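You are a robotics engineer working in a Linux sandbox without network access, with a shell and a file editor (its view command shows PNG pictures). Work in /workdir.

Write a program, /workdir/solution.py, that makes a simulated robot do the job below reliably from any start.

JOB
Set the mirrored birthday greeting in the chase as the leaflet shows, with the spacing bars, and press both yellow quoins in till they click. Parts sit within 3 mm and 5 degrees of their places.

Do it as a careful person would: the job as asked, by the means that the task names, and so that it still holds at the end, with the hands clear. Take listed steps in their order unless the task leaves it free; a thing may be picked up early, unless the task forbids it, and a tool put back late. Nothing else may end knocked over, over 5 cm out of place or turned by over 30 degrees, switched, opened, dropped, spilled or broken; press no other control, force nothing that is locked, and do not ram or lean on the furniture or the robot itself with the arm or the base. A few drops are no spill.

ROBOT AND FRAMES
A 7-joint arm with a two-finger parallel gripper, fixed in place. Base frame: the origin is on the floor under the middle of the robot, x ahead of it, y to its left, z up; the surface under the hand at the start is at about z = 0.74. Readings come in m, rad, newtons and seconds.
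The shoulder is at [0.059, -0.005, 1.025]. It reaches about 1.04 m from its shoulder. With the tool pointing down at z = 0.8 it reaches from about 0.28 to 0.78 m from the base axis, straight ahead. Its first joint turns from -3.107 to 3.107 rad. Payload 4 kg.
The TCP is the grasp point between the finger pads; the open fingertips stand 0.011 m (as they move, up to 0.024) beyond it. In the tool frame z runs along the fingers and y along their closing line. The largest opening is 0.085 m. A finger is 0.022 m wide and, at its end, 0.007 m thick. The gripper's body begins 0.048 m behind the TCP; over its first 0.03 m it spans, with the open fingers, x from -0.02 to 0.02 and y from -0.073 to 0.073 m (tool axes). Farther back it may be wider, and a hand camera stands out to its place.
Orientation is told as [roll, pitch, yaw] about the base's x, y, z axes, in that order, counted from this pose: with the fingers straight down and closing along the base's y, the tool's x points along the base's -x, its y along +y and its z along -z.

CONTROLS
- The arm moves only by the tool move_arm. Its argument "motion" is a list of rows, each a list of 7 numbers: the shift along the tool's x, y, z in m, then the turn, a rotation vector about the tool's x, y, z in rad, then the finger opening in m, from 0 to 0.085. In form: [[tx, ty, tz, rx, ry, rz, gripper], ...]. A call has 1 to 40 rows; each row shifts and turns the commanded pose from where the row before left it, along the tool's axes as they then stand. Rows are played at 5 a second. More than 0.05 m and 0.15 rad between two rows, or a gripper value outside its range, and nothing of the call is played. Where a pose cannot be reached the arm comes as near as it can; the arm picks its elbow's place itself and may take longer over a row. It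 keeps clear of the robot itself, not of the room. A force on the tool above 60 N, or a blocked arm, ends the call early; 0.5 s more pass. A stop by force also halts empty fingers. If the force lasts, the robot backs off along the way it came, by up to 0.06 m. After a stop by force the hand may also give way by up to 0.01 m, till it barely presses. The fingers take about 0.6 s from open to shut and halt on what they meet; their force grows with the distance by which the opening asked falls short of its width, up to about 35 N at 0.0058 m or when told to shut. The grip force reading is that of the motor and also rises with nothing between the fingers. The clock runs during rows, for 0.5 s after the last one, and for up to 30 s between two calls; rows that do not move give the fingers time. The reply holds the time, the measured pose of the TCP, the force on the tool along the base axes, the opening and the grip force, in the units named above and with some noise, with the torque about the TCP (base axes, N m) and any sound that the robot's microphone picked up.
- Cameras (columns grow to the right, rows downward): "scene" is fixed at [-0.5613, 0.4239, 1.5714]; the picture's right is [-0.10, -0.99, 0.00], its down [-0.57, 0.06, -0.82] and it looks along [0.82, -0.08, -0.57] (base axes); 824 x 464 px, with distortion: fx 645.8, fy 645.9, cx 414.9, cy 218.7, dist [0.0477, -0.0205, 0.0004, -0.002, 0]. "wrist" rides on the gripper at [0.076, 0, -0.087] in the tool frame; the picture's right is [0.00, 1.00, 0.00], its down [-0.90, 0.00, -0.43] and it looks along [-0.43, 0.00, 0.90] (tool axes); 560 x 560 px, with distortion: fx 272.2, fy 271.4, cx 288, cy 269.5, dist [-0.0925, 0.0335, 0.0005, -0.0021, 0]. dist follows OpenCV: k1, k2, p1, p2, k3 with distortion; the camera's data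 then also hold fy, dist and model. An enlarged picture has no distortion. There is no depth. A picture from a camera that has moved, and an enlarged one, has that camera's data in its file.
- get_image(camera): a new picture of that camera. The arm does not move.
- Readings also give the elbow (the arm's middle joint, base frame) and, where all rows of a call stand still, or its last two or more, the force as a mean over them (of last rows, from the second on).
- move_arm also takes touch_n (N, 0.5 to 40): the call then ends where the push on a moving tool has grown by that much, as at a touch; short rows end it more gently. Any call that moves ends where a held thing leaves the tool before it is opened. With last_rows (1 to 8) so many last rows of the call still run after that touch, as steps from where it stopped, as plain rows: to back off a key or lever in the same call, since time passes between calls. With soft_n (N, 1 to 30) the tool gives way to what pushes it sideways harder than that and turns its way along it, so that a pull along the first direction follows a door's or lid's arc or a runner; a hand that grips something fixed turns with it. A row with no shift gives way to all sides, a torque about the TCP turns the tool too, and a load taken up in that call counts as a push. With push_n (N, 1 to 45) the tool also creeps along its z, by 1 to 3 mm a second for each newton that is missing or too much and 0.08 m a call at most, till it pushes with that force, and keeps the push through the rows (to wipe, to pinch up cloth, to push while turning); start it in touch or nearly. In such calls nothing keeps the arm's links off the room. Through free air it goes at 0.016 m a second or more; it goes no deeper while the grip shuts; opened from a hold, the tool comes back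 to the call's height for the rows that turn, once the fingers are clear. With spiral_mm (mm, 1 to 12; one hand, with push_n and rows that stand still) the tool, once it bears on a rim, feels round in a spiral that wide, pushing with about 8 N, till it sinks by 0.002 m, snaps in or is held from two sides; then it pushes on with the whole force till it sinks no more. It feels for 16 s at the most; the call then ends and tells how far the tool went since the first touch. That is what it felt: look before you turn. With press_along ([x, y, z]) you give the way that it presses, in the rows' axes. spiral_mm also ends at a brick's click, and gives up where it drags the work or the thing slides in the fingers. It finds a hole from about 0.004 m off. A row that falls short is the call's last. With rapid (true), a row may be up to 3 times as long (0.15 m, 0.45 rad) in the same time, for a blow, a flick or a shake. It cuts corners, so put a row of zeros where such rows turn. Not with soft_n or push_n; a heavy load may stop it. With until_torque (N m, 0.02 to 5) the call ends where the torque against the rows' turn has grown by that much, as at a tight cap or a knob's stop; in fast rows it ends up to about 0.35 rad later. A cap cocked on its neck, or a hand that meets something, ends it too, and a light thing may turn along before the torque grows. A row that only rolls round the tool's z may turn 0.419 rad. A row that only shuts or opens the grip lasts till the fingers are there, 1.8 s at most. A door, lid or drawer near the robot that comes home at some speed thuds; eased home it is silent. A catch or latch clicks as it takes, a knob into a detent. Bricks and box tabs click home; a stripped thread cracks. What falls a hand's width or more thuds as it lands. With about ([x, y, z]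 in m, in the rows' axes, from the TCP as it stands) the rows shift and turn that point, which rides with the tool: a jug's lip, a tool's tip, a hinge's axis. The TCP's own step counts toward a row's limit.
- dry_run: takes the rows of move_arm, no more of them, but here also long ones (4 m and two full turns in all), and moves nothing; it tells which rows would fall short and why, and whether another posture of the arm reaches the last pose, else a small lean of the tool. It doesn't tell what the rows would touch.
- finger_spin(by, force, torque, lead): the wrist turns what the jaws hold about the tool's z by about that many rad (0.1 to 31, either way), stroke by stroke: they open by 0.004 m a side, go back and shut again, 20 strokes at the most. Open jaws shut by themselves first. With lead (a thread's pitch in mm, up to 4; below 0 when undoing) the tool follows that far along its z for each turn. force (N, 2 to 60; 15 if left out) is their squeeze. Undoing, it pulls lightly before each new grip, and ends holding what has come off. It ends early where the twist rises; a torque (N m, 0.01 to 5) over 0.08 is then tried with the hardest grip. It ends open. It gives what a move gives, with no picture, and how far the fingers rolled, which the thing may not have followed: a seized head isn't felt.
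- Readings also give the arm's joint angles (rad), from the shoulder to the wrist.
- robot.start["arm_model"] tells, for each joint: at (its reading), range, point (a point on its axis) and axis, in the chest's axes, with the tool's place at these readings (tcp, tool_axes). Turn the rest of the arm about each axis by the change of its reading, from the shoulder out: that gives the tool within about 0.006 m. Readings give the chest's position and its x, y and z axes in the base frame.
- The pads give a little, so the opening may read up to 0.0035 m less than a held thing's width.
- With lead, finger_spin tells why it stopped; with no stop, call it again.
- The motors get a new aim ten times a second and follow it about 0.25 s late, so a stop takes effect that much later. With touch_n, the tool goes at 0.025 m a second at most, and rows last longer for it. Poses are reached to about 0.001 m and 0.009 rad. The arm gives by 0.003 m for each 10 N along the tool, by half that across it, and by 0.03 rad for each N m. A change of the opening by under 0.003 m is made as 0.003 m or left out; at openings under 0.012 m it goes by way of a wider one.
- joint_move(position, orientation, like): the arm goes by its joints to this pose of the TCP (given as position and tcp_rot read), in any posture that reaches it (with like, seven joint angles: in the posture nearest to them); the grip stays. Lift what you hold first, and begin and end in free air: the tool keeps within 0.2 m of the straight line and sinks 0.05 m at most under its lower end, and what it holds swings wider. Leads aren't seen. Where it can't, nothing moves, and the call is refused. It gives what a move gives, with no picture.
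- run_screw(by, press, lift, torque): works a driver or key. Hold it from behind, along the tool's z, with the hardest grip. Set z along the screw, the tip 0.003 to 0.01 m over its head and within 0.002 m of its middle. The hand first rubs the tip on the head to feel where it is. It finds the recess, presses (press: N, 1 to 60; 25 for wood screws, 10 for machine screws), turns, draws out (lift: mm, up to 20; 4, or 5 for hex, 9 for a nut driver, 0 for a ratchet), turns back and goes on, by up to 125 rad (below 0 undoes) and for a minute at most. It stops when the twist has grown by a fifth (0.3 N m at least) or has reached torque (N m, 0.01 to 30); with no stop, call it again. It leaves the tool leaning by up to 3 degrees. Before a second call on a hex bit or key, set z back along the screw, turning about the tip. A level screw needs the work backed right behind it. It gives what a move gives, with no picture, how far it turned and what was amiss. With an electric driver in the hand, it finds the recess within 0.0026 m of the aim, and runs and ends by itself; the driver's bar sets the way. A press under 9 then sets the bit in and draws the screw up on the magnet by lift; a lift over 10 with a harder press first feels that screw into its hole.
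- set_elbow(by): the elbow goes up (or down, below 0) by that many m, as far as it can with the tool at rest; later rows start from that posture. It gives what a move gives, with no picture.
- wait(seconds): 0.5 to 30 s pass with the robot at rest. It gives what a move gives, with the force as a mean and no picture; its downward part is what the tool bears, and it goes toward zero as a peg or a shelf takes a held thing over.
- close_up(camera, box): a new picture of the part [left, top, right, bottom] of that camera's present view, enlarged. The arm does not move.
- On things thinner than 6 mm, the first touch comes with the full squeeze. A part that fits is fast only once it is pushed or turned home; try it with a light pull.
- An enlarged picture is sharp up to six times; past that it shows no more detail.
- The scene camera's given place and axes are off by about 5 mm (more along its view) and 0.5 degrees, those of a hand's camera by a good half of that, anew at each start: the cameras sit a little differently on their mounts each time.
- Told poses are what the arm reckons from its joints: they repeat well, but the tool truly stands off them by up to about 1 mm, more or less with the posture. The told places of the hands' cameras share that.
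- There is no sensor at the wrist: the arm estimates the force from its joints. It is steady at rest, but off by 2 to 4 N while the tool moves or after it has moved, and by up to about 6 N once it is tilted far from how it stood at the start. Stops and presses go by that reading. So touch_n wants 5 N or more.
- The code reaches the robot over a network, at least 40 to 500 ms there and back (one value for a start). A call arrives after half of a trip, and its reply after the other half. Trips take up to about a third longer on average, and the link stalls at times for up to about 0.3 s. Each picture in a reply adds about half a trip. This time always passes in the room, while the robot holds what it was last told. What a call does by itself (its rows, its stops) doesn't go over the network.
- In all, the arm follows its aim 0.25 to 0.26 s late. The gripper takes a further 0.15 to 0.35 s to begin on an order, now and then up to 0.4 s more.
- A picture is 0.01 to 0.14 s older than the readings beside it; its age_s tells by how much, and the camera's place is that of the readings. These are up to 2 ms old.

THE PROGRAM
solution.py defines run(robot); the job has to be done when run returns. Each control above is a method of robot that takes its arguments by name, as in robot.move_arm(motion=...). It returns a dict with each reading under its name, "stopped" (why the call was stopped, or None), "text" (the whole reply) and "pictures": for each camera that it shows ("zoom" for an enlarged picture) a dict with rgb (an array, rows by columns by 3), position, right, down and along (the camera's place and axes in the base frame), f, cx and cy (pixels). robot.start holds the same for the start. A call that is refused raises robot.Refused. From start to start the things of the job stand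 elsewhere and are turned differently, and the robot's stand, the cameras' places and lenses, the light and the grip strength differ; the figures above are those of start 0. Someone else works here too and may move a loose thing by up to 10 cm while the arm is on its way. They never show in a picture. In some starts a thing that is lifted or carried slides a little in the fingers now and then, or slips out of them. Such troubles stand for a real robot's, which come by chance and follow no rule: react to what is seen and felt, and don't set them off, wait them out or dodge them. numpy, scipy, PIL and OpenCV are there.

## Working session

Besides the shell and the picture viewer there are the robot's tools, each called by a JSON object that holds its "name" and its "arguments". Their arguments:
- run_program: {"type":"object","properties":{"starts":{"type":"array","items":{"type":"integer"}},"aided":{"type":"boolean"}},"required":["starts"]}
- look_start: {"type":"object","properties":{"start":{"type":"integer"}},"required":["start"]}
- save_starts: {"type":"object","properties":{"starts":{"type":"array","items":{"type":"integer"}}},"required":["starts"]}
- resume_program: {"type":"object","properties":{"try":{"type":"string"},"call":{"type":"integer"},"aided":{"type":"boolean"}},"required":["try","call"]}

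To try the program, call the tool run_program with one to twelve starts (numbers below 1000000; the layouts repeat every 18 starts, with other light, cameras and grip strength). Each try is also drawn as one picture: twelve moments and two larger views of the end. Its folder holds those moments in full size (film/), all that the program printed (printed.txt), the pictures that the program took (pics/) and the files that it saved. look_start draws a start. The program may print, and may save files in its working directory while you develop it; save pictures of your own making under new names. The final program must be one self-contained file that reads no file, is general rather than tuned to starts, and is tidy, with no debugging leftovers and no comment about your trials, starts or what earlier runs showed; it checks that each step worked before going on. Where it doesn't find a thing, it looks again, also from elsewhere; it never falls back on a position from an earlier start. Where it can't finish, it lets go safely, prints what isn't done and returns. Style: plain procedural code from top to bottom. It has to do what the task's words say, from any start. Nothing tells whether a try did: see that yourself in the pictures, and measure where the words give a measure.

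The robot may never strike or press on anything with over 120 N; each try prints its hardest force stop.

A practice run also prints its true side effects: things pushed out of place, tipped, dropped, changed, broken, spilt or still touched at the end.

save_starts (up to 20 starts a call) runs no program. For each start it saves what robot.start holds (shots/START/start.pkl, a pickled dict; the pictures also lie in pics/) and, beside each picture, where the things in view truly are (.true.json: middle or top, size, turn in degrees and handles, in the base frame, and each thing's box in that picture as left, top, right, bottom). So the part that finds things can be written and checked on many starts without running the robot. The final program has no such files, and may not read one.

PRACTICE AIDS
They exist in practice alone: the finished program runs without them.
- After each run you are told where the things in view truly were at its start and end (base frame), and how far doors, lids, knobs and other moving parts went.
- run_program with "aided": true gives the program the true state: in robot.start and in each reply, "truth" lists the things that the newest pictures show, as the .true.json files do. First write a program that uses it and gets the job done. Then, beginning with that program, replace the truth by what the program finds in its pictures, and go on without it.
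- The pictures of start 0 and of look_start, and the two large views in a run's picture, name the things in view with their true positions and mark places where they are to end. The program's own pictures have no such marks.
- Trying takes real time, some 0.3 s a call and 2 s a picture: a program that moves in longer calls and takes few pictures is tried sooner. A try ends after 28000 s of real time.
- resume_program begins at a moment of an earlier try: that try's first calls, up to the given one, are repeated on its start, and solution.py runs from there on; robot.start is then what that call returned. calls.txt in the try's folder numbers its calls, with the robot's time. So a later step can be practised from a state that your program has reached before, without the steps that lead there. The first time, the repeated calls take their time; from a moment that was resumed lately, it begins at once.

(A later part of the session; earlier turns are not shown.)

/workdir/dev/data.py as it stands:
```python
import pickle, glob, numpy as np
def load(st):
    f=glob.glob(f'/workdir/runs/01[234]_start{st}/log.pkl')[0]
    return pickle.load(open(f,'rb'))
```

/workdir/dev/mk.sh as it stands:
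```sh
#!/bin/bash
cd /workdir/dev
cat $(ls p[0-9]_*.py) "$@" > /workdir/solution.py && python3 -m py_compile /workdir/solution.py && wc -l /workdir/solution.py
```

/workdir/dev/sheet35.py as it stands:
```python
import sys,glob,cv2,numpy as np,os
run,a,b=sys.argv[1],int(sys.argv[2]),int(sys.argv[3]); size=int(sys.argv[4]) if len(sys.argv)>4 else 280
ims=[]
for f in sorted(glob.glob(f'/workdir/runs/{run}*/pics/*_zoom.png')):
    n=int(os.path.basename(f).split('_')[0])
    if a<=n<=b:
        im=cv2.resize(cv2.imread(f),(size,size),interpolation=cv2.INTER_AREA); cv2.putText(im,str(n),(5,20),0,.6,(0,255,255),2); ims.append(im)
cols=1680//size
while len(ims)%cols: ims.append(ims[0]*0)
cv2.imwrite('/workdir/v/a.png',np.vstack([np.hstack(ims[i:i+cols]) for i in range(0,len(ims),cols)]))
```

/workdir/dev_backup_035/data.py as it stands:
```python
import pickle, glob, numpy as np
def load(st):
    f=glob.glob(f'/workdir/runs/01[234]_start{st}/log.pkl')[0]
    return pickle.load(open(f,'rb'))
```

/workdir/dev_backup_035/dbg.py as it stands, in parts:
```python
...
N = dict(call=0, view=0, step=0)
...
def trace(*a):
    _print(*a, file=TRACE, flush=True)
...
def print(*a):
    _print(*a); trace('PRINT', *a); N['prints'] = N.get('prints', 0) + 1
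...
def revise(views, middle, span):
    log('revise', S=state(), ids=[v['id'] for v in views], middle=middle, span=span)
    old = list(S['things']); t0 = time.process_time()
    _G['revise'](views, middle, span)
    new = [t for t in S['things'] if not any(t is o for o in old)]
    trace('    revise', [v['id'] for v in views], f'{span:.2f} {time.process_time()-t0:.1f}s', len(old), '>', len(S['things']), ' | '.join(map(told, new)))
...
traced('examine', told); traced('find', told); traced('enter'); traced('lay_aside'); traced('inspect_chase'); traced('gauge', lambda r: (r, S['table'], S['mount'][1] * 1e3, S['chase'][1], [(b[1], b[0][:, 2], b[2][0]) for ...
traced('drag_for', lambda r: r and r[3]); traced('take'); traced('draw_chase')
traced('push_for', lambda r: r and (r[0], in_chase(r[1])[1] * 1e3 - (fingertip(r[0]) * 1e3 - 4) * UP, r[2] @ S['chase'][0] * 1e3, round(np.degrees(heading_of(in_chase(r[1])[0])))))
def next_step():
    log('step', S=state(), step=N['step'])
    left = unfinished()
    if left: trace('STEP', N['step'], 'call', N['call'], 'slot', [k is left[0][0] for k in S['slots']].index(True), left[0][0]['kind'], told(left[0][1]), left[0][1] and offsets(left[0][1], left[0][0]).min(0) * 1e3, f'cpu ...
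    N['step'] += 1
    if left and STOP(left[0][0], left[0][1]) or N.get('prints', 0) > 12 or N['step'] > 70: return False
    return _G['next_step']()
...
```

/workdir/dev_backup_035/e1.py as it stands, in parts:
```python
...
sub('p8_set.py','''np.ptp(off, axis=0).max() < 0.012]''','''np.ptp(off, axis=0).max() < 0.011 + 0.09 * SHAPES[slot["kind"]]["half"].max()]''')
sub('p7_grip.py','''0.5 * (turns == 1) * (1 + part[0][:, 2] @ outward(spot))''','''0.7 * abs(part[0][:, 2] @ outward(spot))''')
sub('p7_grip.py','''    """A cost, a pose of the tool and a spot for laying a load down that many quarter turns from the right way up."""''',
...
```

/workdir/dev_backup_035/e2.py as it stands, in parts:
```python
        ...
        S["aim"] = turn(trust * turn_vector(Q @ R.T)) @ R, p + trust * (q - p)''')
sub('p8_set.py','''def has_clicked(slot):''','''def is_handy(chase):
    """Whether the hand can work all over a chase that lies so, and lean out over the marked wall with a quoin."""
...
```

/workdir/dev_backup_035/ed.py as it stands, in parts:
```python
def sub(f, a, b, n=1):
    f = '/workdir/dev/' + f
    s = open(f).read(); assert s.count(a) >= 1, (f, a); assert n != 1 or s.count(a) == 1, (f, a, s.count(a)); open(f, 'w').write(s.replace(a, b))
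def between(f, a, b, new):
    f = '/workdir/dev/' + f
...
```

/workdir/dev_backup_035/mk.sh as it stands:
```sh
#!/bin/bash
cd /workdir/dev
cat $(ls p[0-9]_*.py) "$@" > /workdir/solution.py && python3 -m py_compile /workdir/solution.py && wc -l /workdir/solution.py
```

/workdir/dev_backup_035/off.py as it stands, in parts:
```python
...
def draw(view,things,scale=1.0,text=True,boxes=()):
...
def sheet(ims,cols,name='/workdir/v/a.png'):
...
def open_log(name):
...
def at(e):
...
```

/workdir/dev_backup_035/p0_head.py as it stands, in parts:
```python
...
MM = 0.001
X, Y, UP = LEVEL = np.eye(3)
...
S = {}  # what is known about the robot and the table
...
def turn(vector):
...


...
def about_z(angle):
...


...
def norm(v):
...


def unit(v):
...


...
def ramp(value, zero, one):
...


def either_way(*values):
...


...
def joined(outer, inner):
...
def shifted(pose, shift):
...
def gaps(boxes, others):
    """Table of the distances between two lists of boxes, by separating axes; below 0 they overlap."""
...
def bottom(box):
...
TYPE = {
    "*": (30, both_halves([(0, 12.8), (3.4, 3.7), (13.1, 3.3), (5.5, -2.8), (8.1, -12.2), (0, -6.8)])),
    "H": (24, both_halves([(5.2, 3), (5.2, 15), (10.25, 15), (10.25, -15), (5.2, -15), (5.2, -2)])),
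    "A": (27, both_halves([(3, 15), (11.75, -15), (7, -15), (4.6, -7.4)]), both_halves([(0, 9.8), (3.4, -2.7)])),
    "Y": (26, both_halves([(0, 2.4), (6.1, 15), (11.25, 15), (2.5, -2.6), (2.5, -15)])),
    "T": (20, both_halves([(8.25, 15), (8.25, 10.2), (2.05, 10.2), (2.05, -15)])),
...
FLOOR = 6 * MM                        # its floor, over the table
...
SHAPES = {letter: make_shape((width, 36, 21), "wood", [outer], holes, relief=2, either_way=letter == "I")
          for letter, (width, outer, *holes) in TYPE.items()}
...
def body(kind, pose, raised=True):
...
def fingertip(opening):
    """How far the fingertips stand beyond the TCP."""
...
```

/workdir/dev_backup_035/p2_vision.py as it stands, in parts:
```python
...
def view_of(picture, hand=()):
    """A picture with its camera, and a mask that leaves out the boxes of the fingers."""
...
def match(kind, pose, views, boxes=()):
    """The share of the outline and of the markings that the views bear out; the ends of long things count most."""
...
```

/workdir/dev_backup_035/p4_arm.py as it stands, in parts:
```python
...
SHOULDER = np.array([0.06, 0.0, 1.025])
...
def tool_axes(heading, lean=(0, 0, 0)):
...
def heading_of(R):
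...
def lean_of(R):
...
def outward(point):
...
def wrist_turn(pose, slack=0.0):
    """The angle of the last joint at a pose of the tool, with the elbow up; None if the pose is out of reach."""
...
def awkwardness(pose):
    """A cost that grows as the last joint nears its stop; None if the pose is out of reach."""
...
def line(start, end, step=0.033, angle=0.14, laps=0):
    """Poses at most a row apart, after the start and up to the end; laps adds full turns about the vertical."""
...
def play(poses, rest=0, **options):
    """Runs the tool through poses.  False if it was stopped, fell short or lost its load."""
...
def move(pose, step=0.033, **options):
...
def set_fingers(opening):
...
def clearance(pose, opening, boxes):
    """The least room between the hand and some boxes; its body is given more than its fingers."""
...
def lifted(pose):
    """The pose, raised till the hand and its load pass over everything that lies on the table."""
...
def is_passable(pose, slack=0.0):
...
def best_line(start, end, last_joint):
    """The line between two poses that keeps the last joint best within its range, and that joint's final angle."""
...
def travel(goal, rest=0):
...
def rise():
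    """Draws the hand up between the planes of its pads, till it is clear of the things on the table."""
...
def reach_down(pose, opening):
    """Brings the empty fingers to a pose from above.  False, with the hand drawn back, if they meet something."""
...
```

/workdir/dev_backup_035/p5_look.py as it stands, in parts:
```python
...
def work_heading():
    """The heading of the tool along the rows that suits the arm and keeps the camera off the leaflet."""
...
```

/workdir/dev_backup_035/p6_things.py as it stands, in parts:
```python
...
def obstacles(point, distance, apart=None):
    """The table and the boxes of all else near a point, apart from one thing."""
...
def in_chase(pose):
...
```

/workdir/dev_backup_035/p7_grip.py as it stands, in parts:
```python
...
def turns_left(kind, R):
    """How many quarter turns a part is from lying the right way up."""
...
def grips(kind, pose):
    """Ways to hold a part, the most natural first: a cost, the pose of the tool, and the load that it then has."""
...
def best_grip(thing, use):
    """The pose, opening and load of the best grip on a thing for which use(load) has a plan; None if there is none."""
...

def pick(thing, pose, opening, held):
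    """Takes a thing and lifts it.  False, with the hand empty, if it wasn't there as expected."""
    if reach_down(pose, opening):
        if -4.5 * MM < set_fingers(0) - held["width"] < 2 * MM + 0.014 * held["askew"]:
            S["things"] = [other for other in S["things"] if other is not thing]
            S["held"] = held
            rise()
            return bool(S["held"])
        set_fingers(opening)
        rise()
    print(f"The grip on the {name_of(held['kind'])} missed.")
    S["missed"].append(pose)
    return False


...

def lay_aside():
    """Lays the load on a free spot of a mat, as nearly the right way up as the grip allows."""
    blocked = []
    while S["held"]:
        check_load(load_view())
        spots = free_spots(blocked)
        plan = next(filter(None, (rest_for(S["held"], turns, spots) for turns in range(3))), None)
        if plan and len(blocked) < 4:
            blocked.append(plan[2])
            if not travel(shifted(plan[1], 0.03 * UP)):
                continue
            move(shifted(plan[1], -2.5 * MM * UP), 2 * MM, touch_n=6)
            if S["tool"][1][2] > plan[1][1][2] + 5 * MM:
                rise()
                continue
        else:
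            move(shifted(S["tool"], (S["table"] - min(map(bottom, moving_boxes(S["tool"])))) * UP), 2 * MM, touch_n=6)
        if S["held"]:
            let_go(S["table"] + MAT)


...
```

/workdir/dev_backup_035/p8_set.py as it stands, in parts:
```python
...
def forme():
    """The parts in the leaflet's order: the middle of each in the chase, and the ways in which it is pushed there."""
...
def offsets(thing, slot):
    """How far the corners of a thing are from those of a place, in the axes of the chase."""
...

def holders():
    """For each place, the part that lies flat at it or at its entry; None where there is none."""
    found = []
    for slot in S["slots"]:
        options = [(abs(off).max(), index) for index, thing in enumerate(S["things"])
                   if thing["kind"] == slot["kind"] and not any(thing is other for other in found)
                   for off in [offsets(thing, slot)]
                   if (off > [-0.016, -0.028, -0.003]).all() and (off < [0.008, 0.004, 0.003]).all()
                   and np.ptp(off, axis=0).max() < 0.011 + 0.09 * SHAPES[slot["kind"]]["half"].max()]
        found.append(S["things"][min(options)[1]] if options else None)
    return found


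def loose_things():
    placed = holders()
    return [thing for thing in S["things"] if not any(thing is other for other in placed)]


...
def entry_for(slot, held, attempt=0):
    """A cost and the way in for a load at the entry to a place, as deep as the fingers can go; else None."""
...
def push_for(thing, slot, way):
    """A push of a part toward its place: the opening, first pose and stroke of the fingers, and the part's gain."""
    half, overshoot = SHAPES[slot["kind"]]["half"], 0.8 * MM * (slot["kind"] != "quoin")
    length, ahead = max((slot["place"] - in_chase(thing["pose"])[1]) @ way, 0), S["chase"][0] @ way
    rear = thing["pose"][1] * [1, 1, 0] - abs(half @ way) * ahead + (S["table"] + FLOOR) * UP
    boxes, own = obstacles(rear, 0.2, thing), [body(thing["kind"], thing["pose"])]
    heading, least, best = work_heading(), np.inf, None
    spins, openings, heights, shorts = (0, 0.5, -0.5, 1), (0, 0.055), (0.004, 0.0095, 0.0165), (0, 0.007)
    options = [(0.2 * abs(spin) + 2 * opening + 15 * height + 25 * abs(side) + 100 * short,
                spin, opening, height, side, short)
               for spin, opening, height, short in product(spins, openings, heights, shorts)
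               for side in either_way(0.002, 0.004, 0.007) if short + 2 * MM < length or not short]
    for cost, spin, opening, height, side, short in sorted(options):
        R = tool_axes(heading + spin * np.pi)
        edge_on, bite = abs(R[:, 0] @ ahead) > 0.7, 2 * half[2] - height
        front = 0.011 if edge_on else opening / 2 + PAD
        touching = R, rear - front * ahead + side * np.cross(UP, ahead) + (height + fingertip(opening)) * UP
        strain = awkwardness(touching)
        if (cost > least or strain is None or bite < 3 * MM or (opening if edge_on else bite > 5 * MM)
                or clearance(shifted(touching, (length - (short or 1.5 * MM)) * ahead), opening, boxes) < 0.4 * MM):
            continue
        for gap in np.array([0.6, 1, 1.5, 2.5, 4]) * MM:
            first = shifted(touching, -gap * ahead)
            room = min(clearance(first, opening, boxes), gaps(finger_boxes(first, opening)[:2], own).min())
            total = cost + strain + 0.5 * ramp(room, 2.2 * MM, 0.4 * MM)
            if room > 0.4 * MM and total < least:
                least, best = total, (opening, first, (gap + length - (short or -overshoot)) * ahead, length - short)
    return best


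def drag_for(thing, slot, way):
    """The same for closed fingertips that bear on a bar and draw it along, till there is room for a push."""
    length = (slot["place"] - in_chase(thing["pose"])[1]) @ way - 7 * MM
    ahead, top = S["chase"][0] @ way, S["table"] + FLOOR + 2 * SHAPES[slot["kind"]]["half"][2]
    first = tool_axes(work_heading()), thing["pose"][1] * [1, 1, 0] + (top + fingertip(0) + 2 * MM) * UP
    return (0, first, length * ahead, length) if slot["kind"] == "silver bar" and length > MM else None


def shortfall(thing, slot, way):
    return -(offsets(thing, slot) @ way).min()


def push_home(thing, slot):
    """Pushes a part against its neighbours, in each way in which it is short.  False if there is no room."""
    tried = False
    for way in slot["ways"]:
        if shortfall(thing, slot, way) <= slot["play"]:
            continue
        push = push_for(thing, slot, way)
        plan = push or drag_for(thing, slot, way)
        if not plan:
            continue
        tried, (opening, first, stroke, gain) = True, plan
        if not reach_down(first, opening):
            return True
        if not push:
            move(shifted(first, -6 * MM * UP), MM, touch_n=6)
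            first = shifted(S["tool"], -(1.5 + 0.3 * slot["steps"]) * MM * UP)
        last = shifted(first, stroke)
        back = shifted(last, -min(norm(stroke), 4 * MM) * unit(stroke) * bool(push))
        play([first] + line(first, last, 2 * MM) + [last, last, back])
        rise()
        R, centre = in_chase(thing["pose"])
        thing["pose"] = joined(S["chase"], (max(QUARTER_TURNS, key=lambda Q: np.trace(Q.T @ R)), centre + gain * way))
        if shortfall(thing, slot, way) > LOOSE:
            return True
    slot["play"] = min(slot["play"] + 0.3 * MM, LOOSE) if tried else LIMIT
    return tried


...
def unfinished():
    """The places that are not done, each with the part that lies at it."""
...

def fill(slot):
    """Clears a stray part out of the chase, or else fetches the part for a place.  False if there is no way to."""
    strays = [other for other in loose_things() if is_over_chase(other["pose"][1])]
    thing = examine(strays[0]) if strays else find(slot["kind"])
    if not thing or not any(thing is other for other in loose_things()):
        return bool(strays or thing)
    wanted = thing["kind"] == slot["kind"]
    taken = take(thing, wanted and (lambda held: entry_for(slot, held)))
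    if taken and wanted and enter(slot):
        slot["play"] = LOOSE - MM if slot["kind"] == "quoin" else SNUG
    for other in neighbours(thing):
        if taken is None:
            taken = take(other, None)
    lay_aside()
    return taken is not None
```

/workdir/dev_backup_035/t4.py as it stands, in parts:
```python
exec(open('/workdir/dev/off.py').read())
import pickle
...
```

```bash
cd /workdir/runs/035_start20007; awk '$1>=519 && $1<=541' calls.txt | tr '\n' ';'; cd /workdir; python3 dev/sheet35.py 035_start20007 574 606 336; grep -A22 "STEP 42 " runs/036_start20007/trace.txt | cut -c1-190
```

```text
519 1158.3 s move_arm;520 1161.0 s move_arm;521 1162.9 s move_arm;522 1166.2 s move_arm;523 1166.5 s close_up;524 1169.3 s move_arm;525 1169.5 s close_up;526 1174.0 s move_arm;527 1174.2 s close_up;528 1177.1 s move_arm;529 1177.3 s close_up;530 1183.1 s move_arm;531 1185.8 s move_arm;532 1187.7 s move_arm;533 1189.8 s move_arm;534 1193.9 s move_arm;535 1198.8 s move_arm;536 1200.1 s set_elbow;537 1200.3 s close_up;538 1203.2 s move_arm;539 1203.4 s close_up;540 1207.3 s move_arm;541 1207.5 s close_up;STEP 42 call 692 slot 11 T None None cpu 67
       693 move 23 t 1562.0 p [ 53.8 383.4 855.4] F [-1.1, 0.1, -0.4] w 0.0853 j [ 0.11 -1.59]  
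       695 move 10 t 1565.0 p [ 67.6 537.6 855.6] F [-0.1, -1.1, -0.2] w 0.0853 j [ 0.11 -1.57]  
    revise [194, 195] 0.14 0.2s 20 > 20 T:0.72 at(114.4,455.5,17.5) y174.7 t23
  examine T:0.72 at(114.4,455.5,17.5) y174.7 t23
  find T:0.72 at(114.4,455.5,17.5) y174.7 t23
  pick T:0.72 at(114.4,455.5,17.5) y174.7 t23 lean 35 w 36 open 54 askew 0 tip [0.  0.  2.5]
       697 move 30 t 1572.4 p [101.9 439.9 808.5] F [-0.4, -0.4, 2.1] w 0.0545 j [-0.12  0.09]  
       698 move 11 touch_n=7 t 1575.3 p [101.3 449.3 778.9] F [0.8, 0.3, 1.1] w 0.0545 j [-0.09  0.01]  
       699 move 3 t 1577.2 p [101.5 448.9 779. ] F [0.2, -0.3, 1.1] w 0.036 j [-0.09  0.01]  
       700 move 7 t 1579.3 p [101.  433.8 828.7] F [0.4, 0.4, -0.4] w 0.036 j [-0.17  0.13]  
  picked True
  take True
       701 move 40 t 1588.2 p [ 28.8 -63.3 263.3] F [0.1, 0.1, 1.1] w 0.036 j [ 0.09 -1.41]  
       702 move 8 t 1590.5 p [ 30.1 -20.3  59.1] F [-0.1, 0.2, 0.6] w 0.036 j [ 0.01 -1.13]  
    load 196 True shift [ 1.36 -0.61  1.41] turn [-0.01  0.44  0.04]
    chase [-0.12 -0.28] 0.01
       704 move 1 t 1592.0 p [ 30.4 -20.3  60. ] F [-0.3, -0.3, 0.6] w 0.036 j [ 0.01 -1.12]  
       705 move 14 touch_n=9 t 1595.5 p [ 29.8 -21.5  33.7] F [-0.7, -1.1, -0.5] w 0.036 j [ 0.  -1.1]  
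       706 move 3 t 1597.0 p [ 29.8 -21.3  33.9] F [-0.7, -1.1, -0.4] w 0.0428 j [ 0.  -1.1]  
       707 move 4 t 1598.5 p [ 30.  -20.7  64.9] F [0.3, -0.8, -1.1] w 0.0428 j [ 0.01 -1.13]  
  enter True
  lay_aside None
```

View /workdir/v/a.png

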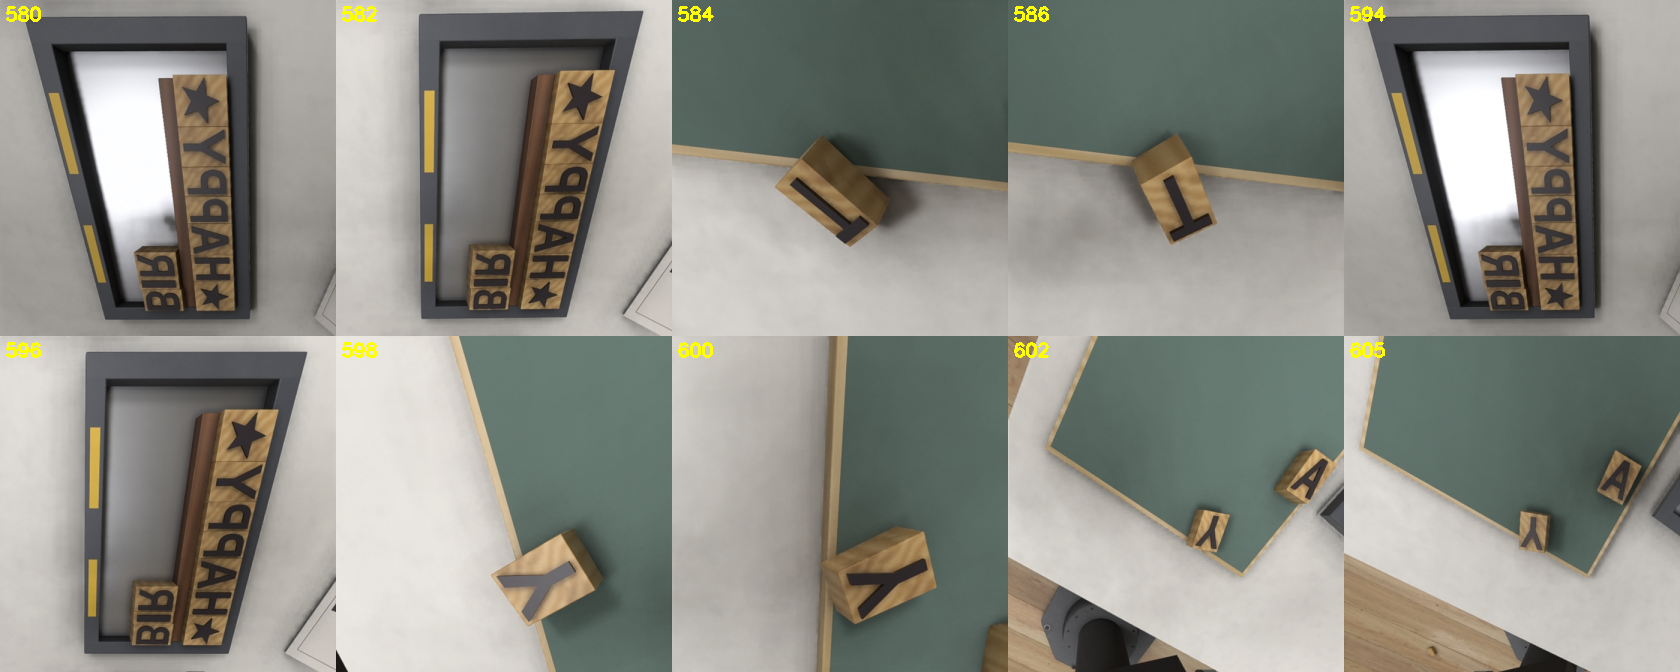

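```bash
cd /workdir/dev; cat > t40.py <<'E'
# loaded routes: how high and how far outside the mats/chase do they go?
exec(open('/workdir/dev/off.py').read())
import re
for f in sorted(glob.glob('/workdir/runs/03[2346]*/trace.txt')):
    L=open(f).read().split('\n'); out=[]
    for i,l in enumerate(L):
        if 'slipped' in l:
            j=i
            while not L[j].startswith('  pick '): j-=1
            c=[x.split() for x in L[j+1:i+2] if x.startswith('      ')]
            t=[float(x[x.index('t')+1]) for x in c]
            k=[n for n,x in enumerate(c) if x[2]=='3'][0]
            out.append(f"{l.split('The ')[1][:9]}:"+','.join(x[2] for x in c[k+1:])+f"@{t[-1]-t[k]:.0f}s")
    held=False; long=0
    for l in L:
        if l.startswith('  picked True'): held=True
        elif l.startswith('  enter') or l.startswith('  lay_aside'): held=False
        elif held and re.match(r' +\d+ move 40',l): long+=1
    print(f.split('/')[3],'long',long,out)
E
python3 t40.py
```

```text
032_start112 long 0 []
032_start121 long 0 ['silver ba:6,27@4s']
032_start124 long 0 []
032_start125 long 0 ['letter T :6,18@4s', 'quoin sli:6,20@4s']
032_start126 long 0 ['letter A :7,26@6s']
032_start127 long 0 []
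032_start131 long 0 ['letter Y :6,18@4s', 'silver ba:6@1s']
032_start133 long 0 ['letter P :6@2s', 'silver ba:6,30@4s']
032_start134 long 0 ['star bloc:7,19@6s', 'letter A :6@2s', 'letter P :6,14@4s']
032_start135 long 1 []
032_start136 long 1 ['letter Y :5,11@4s']
032_start98 long 0 []
033_start137 long 0 ['letter H :6,17@6s', 'letter Y :5,17@4s', 'silver ba:7,39@7s', 'quoin sli:7,30@9s']
033_start138 long 0 ['letter D :7,23@4s']
033_start140 long 0 ['letter D :5,14@4s']
033_start141 long 0 ['star bloc:5,22@7s', 'brown bar:6,16@4s', 'quoin sli:7@2s']
033_start146 long 0 []
033_start147 long 0 []
033_start148 long 0 []
033_start150 long 0 []
033_start152 long 0 []
033_start161 long 0 []
033_start167 long 0 []
033_start171 long 1 []
034_start10007 long 0 []
034_start1008 long 0 []
034_start11003 long 0 []
034_start12011 long 0 ['silver ba:6,13@4s']
034_start2017 long 0 []
034_start3007 long 0 []
034_start4003 long 0 ['letter D :6,11@3s', 'red bar s:6,13@4s']
034_start5020 long 0 []
034_start6007 long 0 []
034_start7018 long 0 []
034_start8006 long 0 []
034_start9016 long 1 ['red bar s:6@2s', 'silver ba:6@1s']
036_start20003 long 0 ['letter Y :6,18@5s', 'quoin sli:7,22@4s']
036_start20007 long 1 ['star bloc:7,22@7s', 'brown bar:7,16@4s']
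036_start20009 long 0 ['silver ba:6,18@4s']
```

```bash
cd /workdir/dev; cat > t41.py <<'E'
exec(open('/workdir/dev/off.py').read())
open_log('036_start20003')
steps=[e for e in EV if e['what']=='step']
for e in steps:
    at(e); u=unfinished()
    if u and u[0][0]['kind']=='silver bar': break
print(e['step'])
def P(n):
    f=f'/workdir/runs/035_start20003/pics/{n}_zoom'; p=json.load(open(f+'.json')); p['rgb']=cv2.imread(f+'.png')[...,::-1].copy(); return view_of(p)
ims=[]
for ids in ((773,775),(786,788)):
    at(e); V=[P(n) for n in ids]
    S['things']=[t for t in S['things'] if t['kind']!='silver bar']
    mid=S['chase'][1]+S['chase'][0]@[0.135,0,0]
    revise(V,mid,0.3)
    for t in S['things']:
        if t['kind']=='silver bar':
            R,c=in_chase(t['pose']); print(t['merit'],c*1e3,(t['pose'][1][2]-S['table'])*1e3,R[:,0])
            g=best_grip(t,lambda held: entry_for(S['slots'][17],held)); 
            if g: print('grip',in_chase(g[0])[1]*1e3,g[1],g[2]['askew'],np.degrees(lean_of(g[0][0])))
            else: print('no grip')
            ims+=[draw(v,[t],1.4) for v in V]
print([in_chase(m[:2])[1]*1e3 for m in S['mats']],[m[2] for m in S['mats']])
sheet(ims,2)
E
python3 t41.py
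```

```text
44
0.8305828616436572 [133.8  -11.97  -3.48] 6.529738087120096 [0. 1. 0.]
no grip
0.7960259167417753 [125.04 -10.92  -3.58] 6.4287832257412525 [-0.  1. -0.]
no grip
[array([282.76, -33.17,  -5.52]), array([-288.22,  -50.79,   -5.48])] [array([0.12, 0.12, 0.  ]), array([0.12, 0.12, 0.  ])]
```

View /workdir/v/a.png

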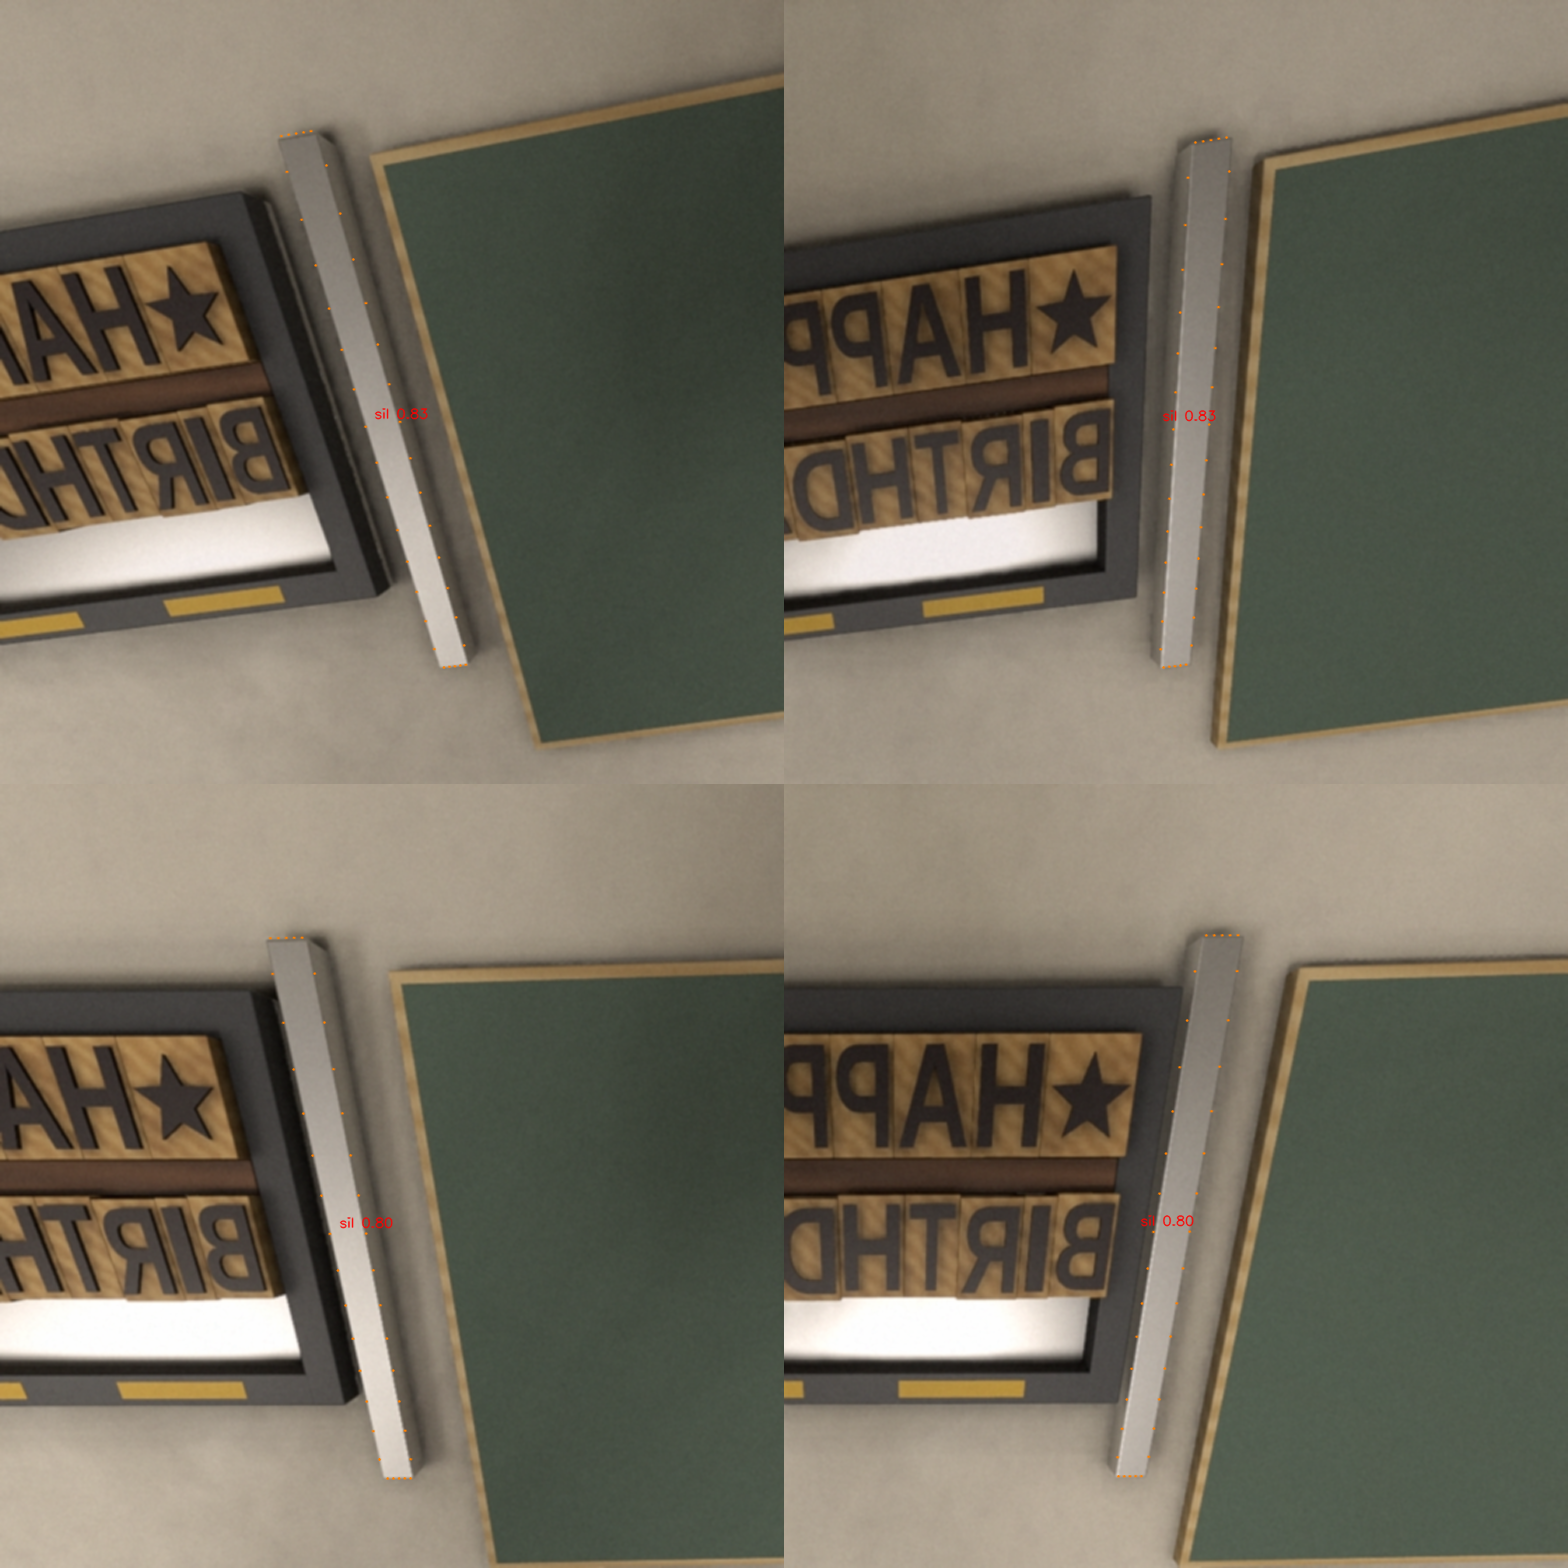

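```bash
cd /workdir/dev; cat ed.py; cat > e19.py <<'E'
from ed import *
between('p4_arm.py', 'def route(goal):', 'def travel(', '''def detours(start, end):
    """Lists of poses to go by.  A load goes low and over a mat; else the hand draws in, away from the leaflet."""
    yield []
    upright = [(tool_axes(heading_of(R)), p) for R, p in (start, end)]
    for mat in sorted(S["mats"], key=lambda mat: norm(mat[1] - start[1]) + norm(mat[1] - end[1])) if S["held"] else ():
        for share, (first, last) in product((0.0, 0.3, 0.6, 1.0), product(*zip((start, end), upright))):
            yield [shifted(pose, share * (mat[1] - pose[1]) * [1, 1, 0]) for pose in (first, last)]
    for pull in (0.06, 0.14):
        yield [(R, p - pull * outward(p) * ramp(norm((p - SHOULDER)[:2]), 0.25, 0.5)) for R, p in (start, end)]
    yield [(R, SHOULDER + 0.45 * outward(p) + 0.05 * UP) for R, p in upright]


def route(goal):
    """Poses that lead up from the tool, across to the goal past the leaflet, and down to it; None if there are none."""
    start, end = lifted(S["tool"]), lifted(goal)
    for corners in detours(start, end):
        across, last_joint = [start], S["reply"]["joint angles"][6]
        for corner in corners + [end]:
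            poses, last_joint = best_line(across[-1], corner, last_joint)
            across += [lifted(pose) for pose in poses]
        if all(is_passable(pose) for pose in across[1:-1]):
            return line(S["tool"], start, 0.015) + across + line(end, goal, 0.02)
    return None


''')
E
python3 e19.py; cat > t42.py <<'E'
# loaded routes on all layouts, with parts moved about: which detour is used?
exec(open('/workdir/dev/off.py').read())
import copy,collections
LAY=pickle.load(open('layouts.pkl','rb')); rng=np.random.default_rng(int(sys.argv[1]))
LAY=list(LAY.values()) if isinstance(LAY,dict) else LAY
orig=detours; cnt=collections.Counter()
def detours(a,b):
    for i,c in enumerate(orig(a,b)):
        S['n']=i; yield c
for li,st in enumerate(LAY):
    st=st['S'] if 'S' in st else st
    S.update(copy.deepcopy(st)); S['slots']=forme(); S['missed']=[]
    for t in list(S['things']):
        if t['merit']<0.5 or turns_left(t['kind'],t['pose'][0]): continue
        t['pose']=(about_z(rng.uniform(0,6.3)*('bar' not in t['kind']))@turn(0.4*(rng.random()<.4)*('bar' not in t['kind'])*about_z(rng.uniform(0,6.3))[0])@t['pose'][0],t['pose'][1]+[0,0,.003])
        slot=rng.choice([s for s in S['slots'] if s['kind']==t['kind']]); S['held']=None
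        g=best_grip(t,lambda held: entry_for(slot,held))
        if not g: cnt['nogrip']+=1; continue
        S['held']=g[2]; S['tool']=lifted(g[0]); S['reply']={'joint angles':[0]*6+[wrist_turn(g[0])]}
        plan=entry_for(slot,S['held']); t0=time.time(); r=route(plan[1][0])
        cnt[S['n'] if r else 'none']+=1
        if S['n']>0: print(li,t['kind'],S['n'],r and (len(r),round(max(p[2] for _,p in r)-S['table'],2)),round(time.time()-t0,1),round(np.degrees(norm(lean_of(g[0][0])))))
print(cnt)
E
timeout 550 python3 t42.py 0
```

```text
def sub(f, a, b, n=1):
    f = '/workdir/dev/' + f
    s = open(f).read(); assert s.count(a) >= 1, (f, a); assert n != 1 or s.count(a) == 1, (f, a, s.count(a)); open(f, 'w').write(s.replace(a, b))
def between(f, a, b, new):
    f = '/workdir/dev/' + f
    s = open(f).read(); i = s.index(a); j = s.index(b, i) if b else len(s); open(f, 'w').write(s[:i] + new + s[j:])
13 brown bar 2 (23, np.float64(0.1)) 0.1 10
Counter({0: 257, 'nogrip': 4, 2: 1})
```

```bash
cd /workdir/dev; cat > t43.py <<'E'
exec(open('/workdir/dev/off.py').read())
import copy,collections
orig=detours; cnt=collections.Counter()
def detours(a,b):
    for i,c in enumerate(orig(a,b)):
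        S['n']=i; yield c
def test(t,slot,tag):
    S['held']=None
    g=best_grip(t,lambda held: entry_for(slot,held))
    if not g: cnt['nogrip']+=1; return
    S['held']=g[2]; S['tool']=lifted(g[0]); S['reply']={'joint angles':[0]*6+[wrist_turn(g[0])]}
    plan=entry_for(slot,S['held']); t0=time.time(); r=route(plan[1][0])
    cnt[S['n'] if r else 'none']+=1
    if S['n']>0: print(tag,t['kind'],t['pose'][1],S['n'],r and (len(r),round(max(p[2] for _,p in r)-S['table'],2)),round(time.time()-t0,1),round(np.degrees(norm(lean_of(g[0][0])))))
if sys.argv[1]=='0':
    open_log('036_start20007'); at([e for e in EV if e['what']=='step' and e['step']==42][0])
    test([t for t in S['things'] if t['kind']=='T'][0],S['slots'][11],'T')
LAY=pickle.load(open('layouts.pkl','rb')); rng=np.random.default_rng(int(sys.argv[1]))
LAY=list(LAY.values()) if isinstance(LAY,dict) else LAY
for li,st in enumerate(LAY):
    st=st['S'] if 'S' in st else st
    S.update(copy.deepcopy(st)); S['slots']=forme(); S['missed']=[]; S['things']=[]
    for k in range(14):
        slot=S['slots'][rng.choice([0,2,5,7,8,11,15,16,17,18,19])]; mat=S['mats'][rng.integers(2)]
        p=mat[1]+mat[0]@np.r_[rng.uniform(-.17,.17,2),0.02]
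        t={'kind':slot['kind'],'merit':1,'pose':(about_z(rng.uniform(0,6.3))@turn(0.42*(rng.random()<.7)*(0.2 if 'bar' in slot['kind'] else 1)*about_z(rng.uniform(0,6.3))[0]),p)}
        test(t,slot,li)
print(cnt)
E
nproc; for i in 0 1 2 3; do OMP_NUM_THREADS=1 timeout 550 python3 t43.py $i > /tmp/o$i.txt & done; wait; cat /tmp/o[0-3].txt
```

```text
2
3 Y [0.31 0.47 0.76] 2 (38, np.float64(0.1)) 0.2 34
9 quoin [0.66 0.33 0.76] 5 (25, np.float64(0.09)) 0.4 44
11 quoin [0.16 0.47 0.76] 2 (32, np.float64(0.09)) 0.2 28
17 quoin [0.24 0.37 0.76] 2 (35, np.float64(0.09)) 0.1 35
Counter({0: 246, 2: 3, 'nogrip': 3, 5: 1})
7 quoin [0.41 0.36 0.76] 2 (40, np.float64(0.09)) 0.2 39
Counter({0: 248, 'nogrip': 3, 2: 1})
8 silver bar [0.41 0.57 0.76] 35 (28, np.float64(0.33)) 1.9 20
Counter({0: 244, 'nogrip': 7, 35: 1})
1 silver bar [ 0.59 -0.5   0.76] 5 (18, np.float64(0.09)) 0.3 5
Counter({0: 245, 'nogrip': 6, 5: 1})
```

```bash
cd /workdir/dev; cat > e20.py <<'E'
from ed import *
# roll by width
sub('p7_grip.py', '''def pick(thing, pose, opening, held):''', '''def as_felt(held, width):
    """A load, rolled over if it is a bar whose width between the fingers shows that it lies on another face."""
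    (R, centre), half = held["pose"], SHAPES[held["kind"]]["half"]
    rolled = R @ turn(np.pi / 2 * LEVEL[np.argmax(half)])
    other = 2 * half[np.argmax(abs(rolled[1]))]
    if "bar" in held["kind"] and abs(width - other) < abs(width - held["width"]) - 0.5 * MM:
        return dict(held, pose=(rolled, centre), width=other)
    return held


def pick(thing, pose, opening, held):''')
sub('p7_grip.py', '''        if -4.5 * MM < set_fingers(0) - held["width"] < 2 * MM + 0.014 * held["askew"]:
''', '''        width = set_fingers(0)
        held = as_felt(held, width)
        if -4.5 * MM < width - held["width"] < 2 * MM + 0.014 * held["askew"]:
''')
# quoin anywhere in its gap
between('p8_set.py', 'def holders():', 'def loose_things', '''def holders():
    """For each place, the part that lies flat at it or at its entry (a quoin: in the gap); None where there is none."""
    found = []
    for slot in S["slots"]:
        along = 0.06 * X * (slot["kind"] == "quoin")
        options = [(abs(off).max(), index) for index, thing in enumerate(S["things"])
                   if thing["kind"] == slot["kind"] and not any(thing is other for other in found)
                   for off in [offsets(thing, slot)]
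                   if (off + along > [-0.016, -0.028, -0.003]).all() and (off - along < [0.008, 0.004, 0.003]).all()
                   and np.ptp(off, axis=0).max() < 0.011 + 0.09 * SHAPES[slot["kind"]]["half"].max()]
        found.append(S["things"][min(options)[1]] if options else None)
    return found


''')
sub('p8_set.py', '''    spins, openings, heights, shorts = (0, 0.5, -0.5, 1), (0, 0.055), (0.004, 0.0095, 0.0165), (0, 0.007)
''', '''    spins, openings, shorts = (0, 0.5, -0.5, 1), (0, 0.055), (0, 0.007)
    heights = 0.004, 0.0095, 0.0147 if slot["kind"] == "quoin" else 0.0165
''')
sub('p8_set.py', 'bite < 3 * MM or (opening', 'bite < 2 * MM or (opening')
# nudge
between('p8_set.py', 'def drag_for(', 'def shortfall', '''def drag_for(thing, slot, way):
    """The same for closed fingertips that bear on a bar and draw it along, till there is room for a push."""
    length = (slot["place"] - in_chase(thing["pose"])[1]) @ way - 7 * MM
    ahead, top = S["chase"][0] @ way, S["table"] + FLOOR + 2 * SHAPES[slot["kind"]]["half"][2]
    first = tool_axes(work_heading()), thing["pose"][1] * [1, 1, 0] + (top + fingertip(0) + 2 * MM) * UP
    return (0, first, length * ahead, length) if slot["kind"] == "silver bar" and length > MM else None


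def slide(opening, first, stroke, bearing_down=0.0):
    """Makes a level stroke with the fingertips: a push from the side, or a drag that bears down on a top."""
    if not reach_down(first, opening):
        return False
    if bearing_down:
        move(shifted(first, -6 * MM * UP), MM, touch_n=6)
        first = shifted(S["tool"], -bearing_down * UP)
    last = shifted(first, stroke)
    back = last if bearing_down else shifted(last, -min(norm(stroke), 4 * MM) * unit(stroke))
    play([first] + line(first, last, 2 * MM) + [last, last, back])
    rise()
    return True


''')
between('p8_set.py', '        if not reach_down(first, opening):\n            return True\n        if not push:', '        R, centre = in_chase(thing["pose"])\n        thing["pose"] = joined(S["chase"], (max', '''        if not slide(opening, first, stroke, 0.0 if push else (1.5 + 0.3 * slot["steps"]) * MM):
            return True
''')
sub('p8_set.py', '''def fill(slot):''', '''def roomier_spots(thing):
    """Level shifts that a thing is free to make and that would leave more room to grip it, the best first."""
    kind, pose = thing["kind"], thing["pose"]
    foot = bottom(body(kind, pose)) + 3 * MM
    boxes = [box for box in obstacles(pose[1], 0.25, thing) if 2 * box[1][2] - bottom(box) > foot]
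    plain = [(grip, held["width"] + 8 * MM) for cost, grip, held in grips(kind, pose)
             if cost < 1 and not held["askew"] and awkwardness(grip) is not None][:40]

    def apart(shift):
        return gaps([body(kind, shifted(pose, shift), False)], boxes).min()

    def worth(shift):
        room = max(clearance(shifted(grip, shift), opening, boxes) for grip, opening in plain)
        return min(room, 5 * MM) - 0.03 * norm(shift)

    if not boxes or not plain:
        return []
    rays = [np.outer(np.arange(4, 41, 4) * MM, about_z(step * np.pi / 8) @ pose[0][:, np.argmin(abs(pose[0][2]))])
            for step in range(16)]
    free = [shift * [1, 1, 0] for ray in rays for shift in takewhile(lambda s: apart(s) > min(apart(0 * UP), MM) - MM, ray)]
    gains = np.array([worth(shift) for shift in free]) - worth(0 * UP)
    return [free[index] for index in np.argsort(-gains) if gains[index] > MM]


def nudge(thing):
    """Drags a part that is too hemmed in for a grip to where it has more room.  False if there is no way to."""
    (R, centre), half = thing["pose"], SHAPES[thing["kind"]]["half"]
    boxes, upward = obstacles(centre, 0.25, thing), np.argmax(abs(R[2]))
    top = centre + (body(thing["kind"], thing["pose"])[2][upward] / abs(R[2, upward]) + MM) * UP
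    along = R[:, np.argmax(half * (np.arange(3) != upward))]
    heading, across = np.arctan2(along[1], along[0]), unit(np.cross(UP, along))
    for shift, side, spin in product(roomier_spots(thing), either_way(0.003, 0.006, 0.009), (0, 1, 0.5, -0.5)):
        first = tool_axes(heading + spin * np.pi), top + side * across + (fingertip(0) + MM) * UP
        ends = [shifted(first, share * shift - 2 * MM * UP) for share in (0, 1)]
        if all(awkwardness(pose) is not None and clearance(pose, 0, boxes) > 0 for pose in ends):
            if slide(0, first, shift, 1.5 * MM):
                thing["pose"] = shifted(thing["pose"], shift)
            return True
    return False


def fill(slot):''')
sub('p8_set.py', '''    lay_aside()
    return taken is not None''', '''    lay_aside()
    return taken is not None or nudge(thing)''')
E
python3 e20.py; cat >> t41.py <<'E'
t=[t for t in S['things'] if t['kind']=='silver bar'][0]
t0=time.time(); sh=roomier_spots(t); print(time.time()-t0,[s@S['chase'][0]*1e3 for s in sh[:4]])
def slide(o,first,shift,b): print('slide',in_chase(first)[1]*1e3,shift@S['chase'][0]*1e3); return True
print(nudge(t)); g=best_grip(t,lambda held: entry_for(S['slots'][17],held)); print(g and (g[1],g[2]['askew']))
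E
python3 t41.py
```

```text
44
0.8305828616436572 [133.8  -11.97  -3.48] 6.529738087120096 [0. 1. 0.]
no grip
0.7960259167417753 [125.04 -10.92  -3.58] 6.4287832257412525 [-0.  1. -0.]
no grip
[array([282.76, -33.17,  -5.52]), array([-288.22,  -50.79,   -5.48])] [array([0.12, 0.12, 0.  ]), array([0.12, 0.12, 0.  ])]
0.8294758796691895 [array([ 14.21, -14.08,  -0.  ]), array([14.08, 14.21, -0.  ]), array([14.81, -6.06, -0.  ]), array([ 13.93, -33.2 ,  -0.  ])]
slide [125.04 -10.92  29.64] [ 14.21 -14.08  -0.  ]
True
(np.float64(0.02), 0)
```

```bash
cd /workdir/dev; cat > j_drop.py <<'E'
DICE = np.random.default_rng(time.time_ns() % 2**31)
P_BLOCK, P_OTHER = 0.25, 0.6
_travel, _call = travel, call
def travel(goal, rest=0):
    h = S['held']
    if h and not h.get('judged'):
        h['judged'] = True
        n = N.setdefault('dropped', []).count(h['kind'])
        N['drop'] = DICE.random() < (P_BLOCK if h['kind'] in TYPE else P_OTHER) and n < 2 + (h['kind'] == 'quoin')
    return _travel(goal, rest)
def call(control, **a):
    if control == 'move_arm' and N.pop('drop', None) and S['held'] and len(a['motion']) < 34:
        rows = a['motion']; k = max(int(len(rows) * DICE.random() ** 0.6) - 1, 0)
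        N['dropped'].append(S['held']['kind']); trace('  DROP', S['held']['kind'], k, len(rows))
        rows += [[0.0] * 7 for _ in range(max(0, k + 7 - len(rows)))]
        for row in rows[k:k + 3]: row[6] = float(S['held']['width'] + 0.008)
    return _call(control, **a)
E
sed -i "s/N.get('prints', 0) > 12 or N\['step'\] > 70/N.get('prints', 0) > 40 or N['step'] > 130/; s/^traced('drag_for'/traced('nudge'); traced('drag_for'/" dbg.py; ./mk.sh dbg.py j_drop.py
```

```text
2013 /workdir/solution.py
```

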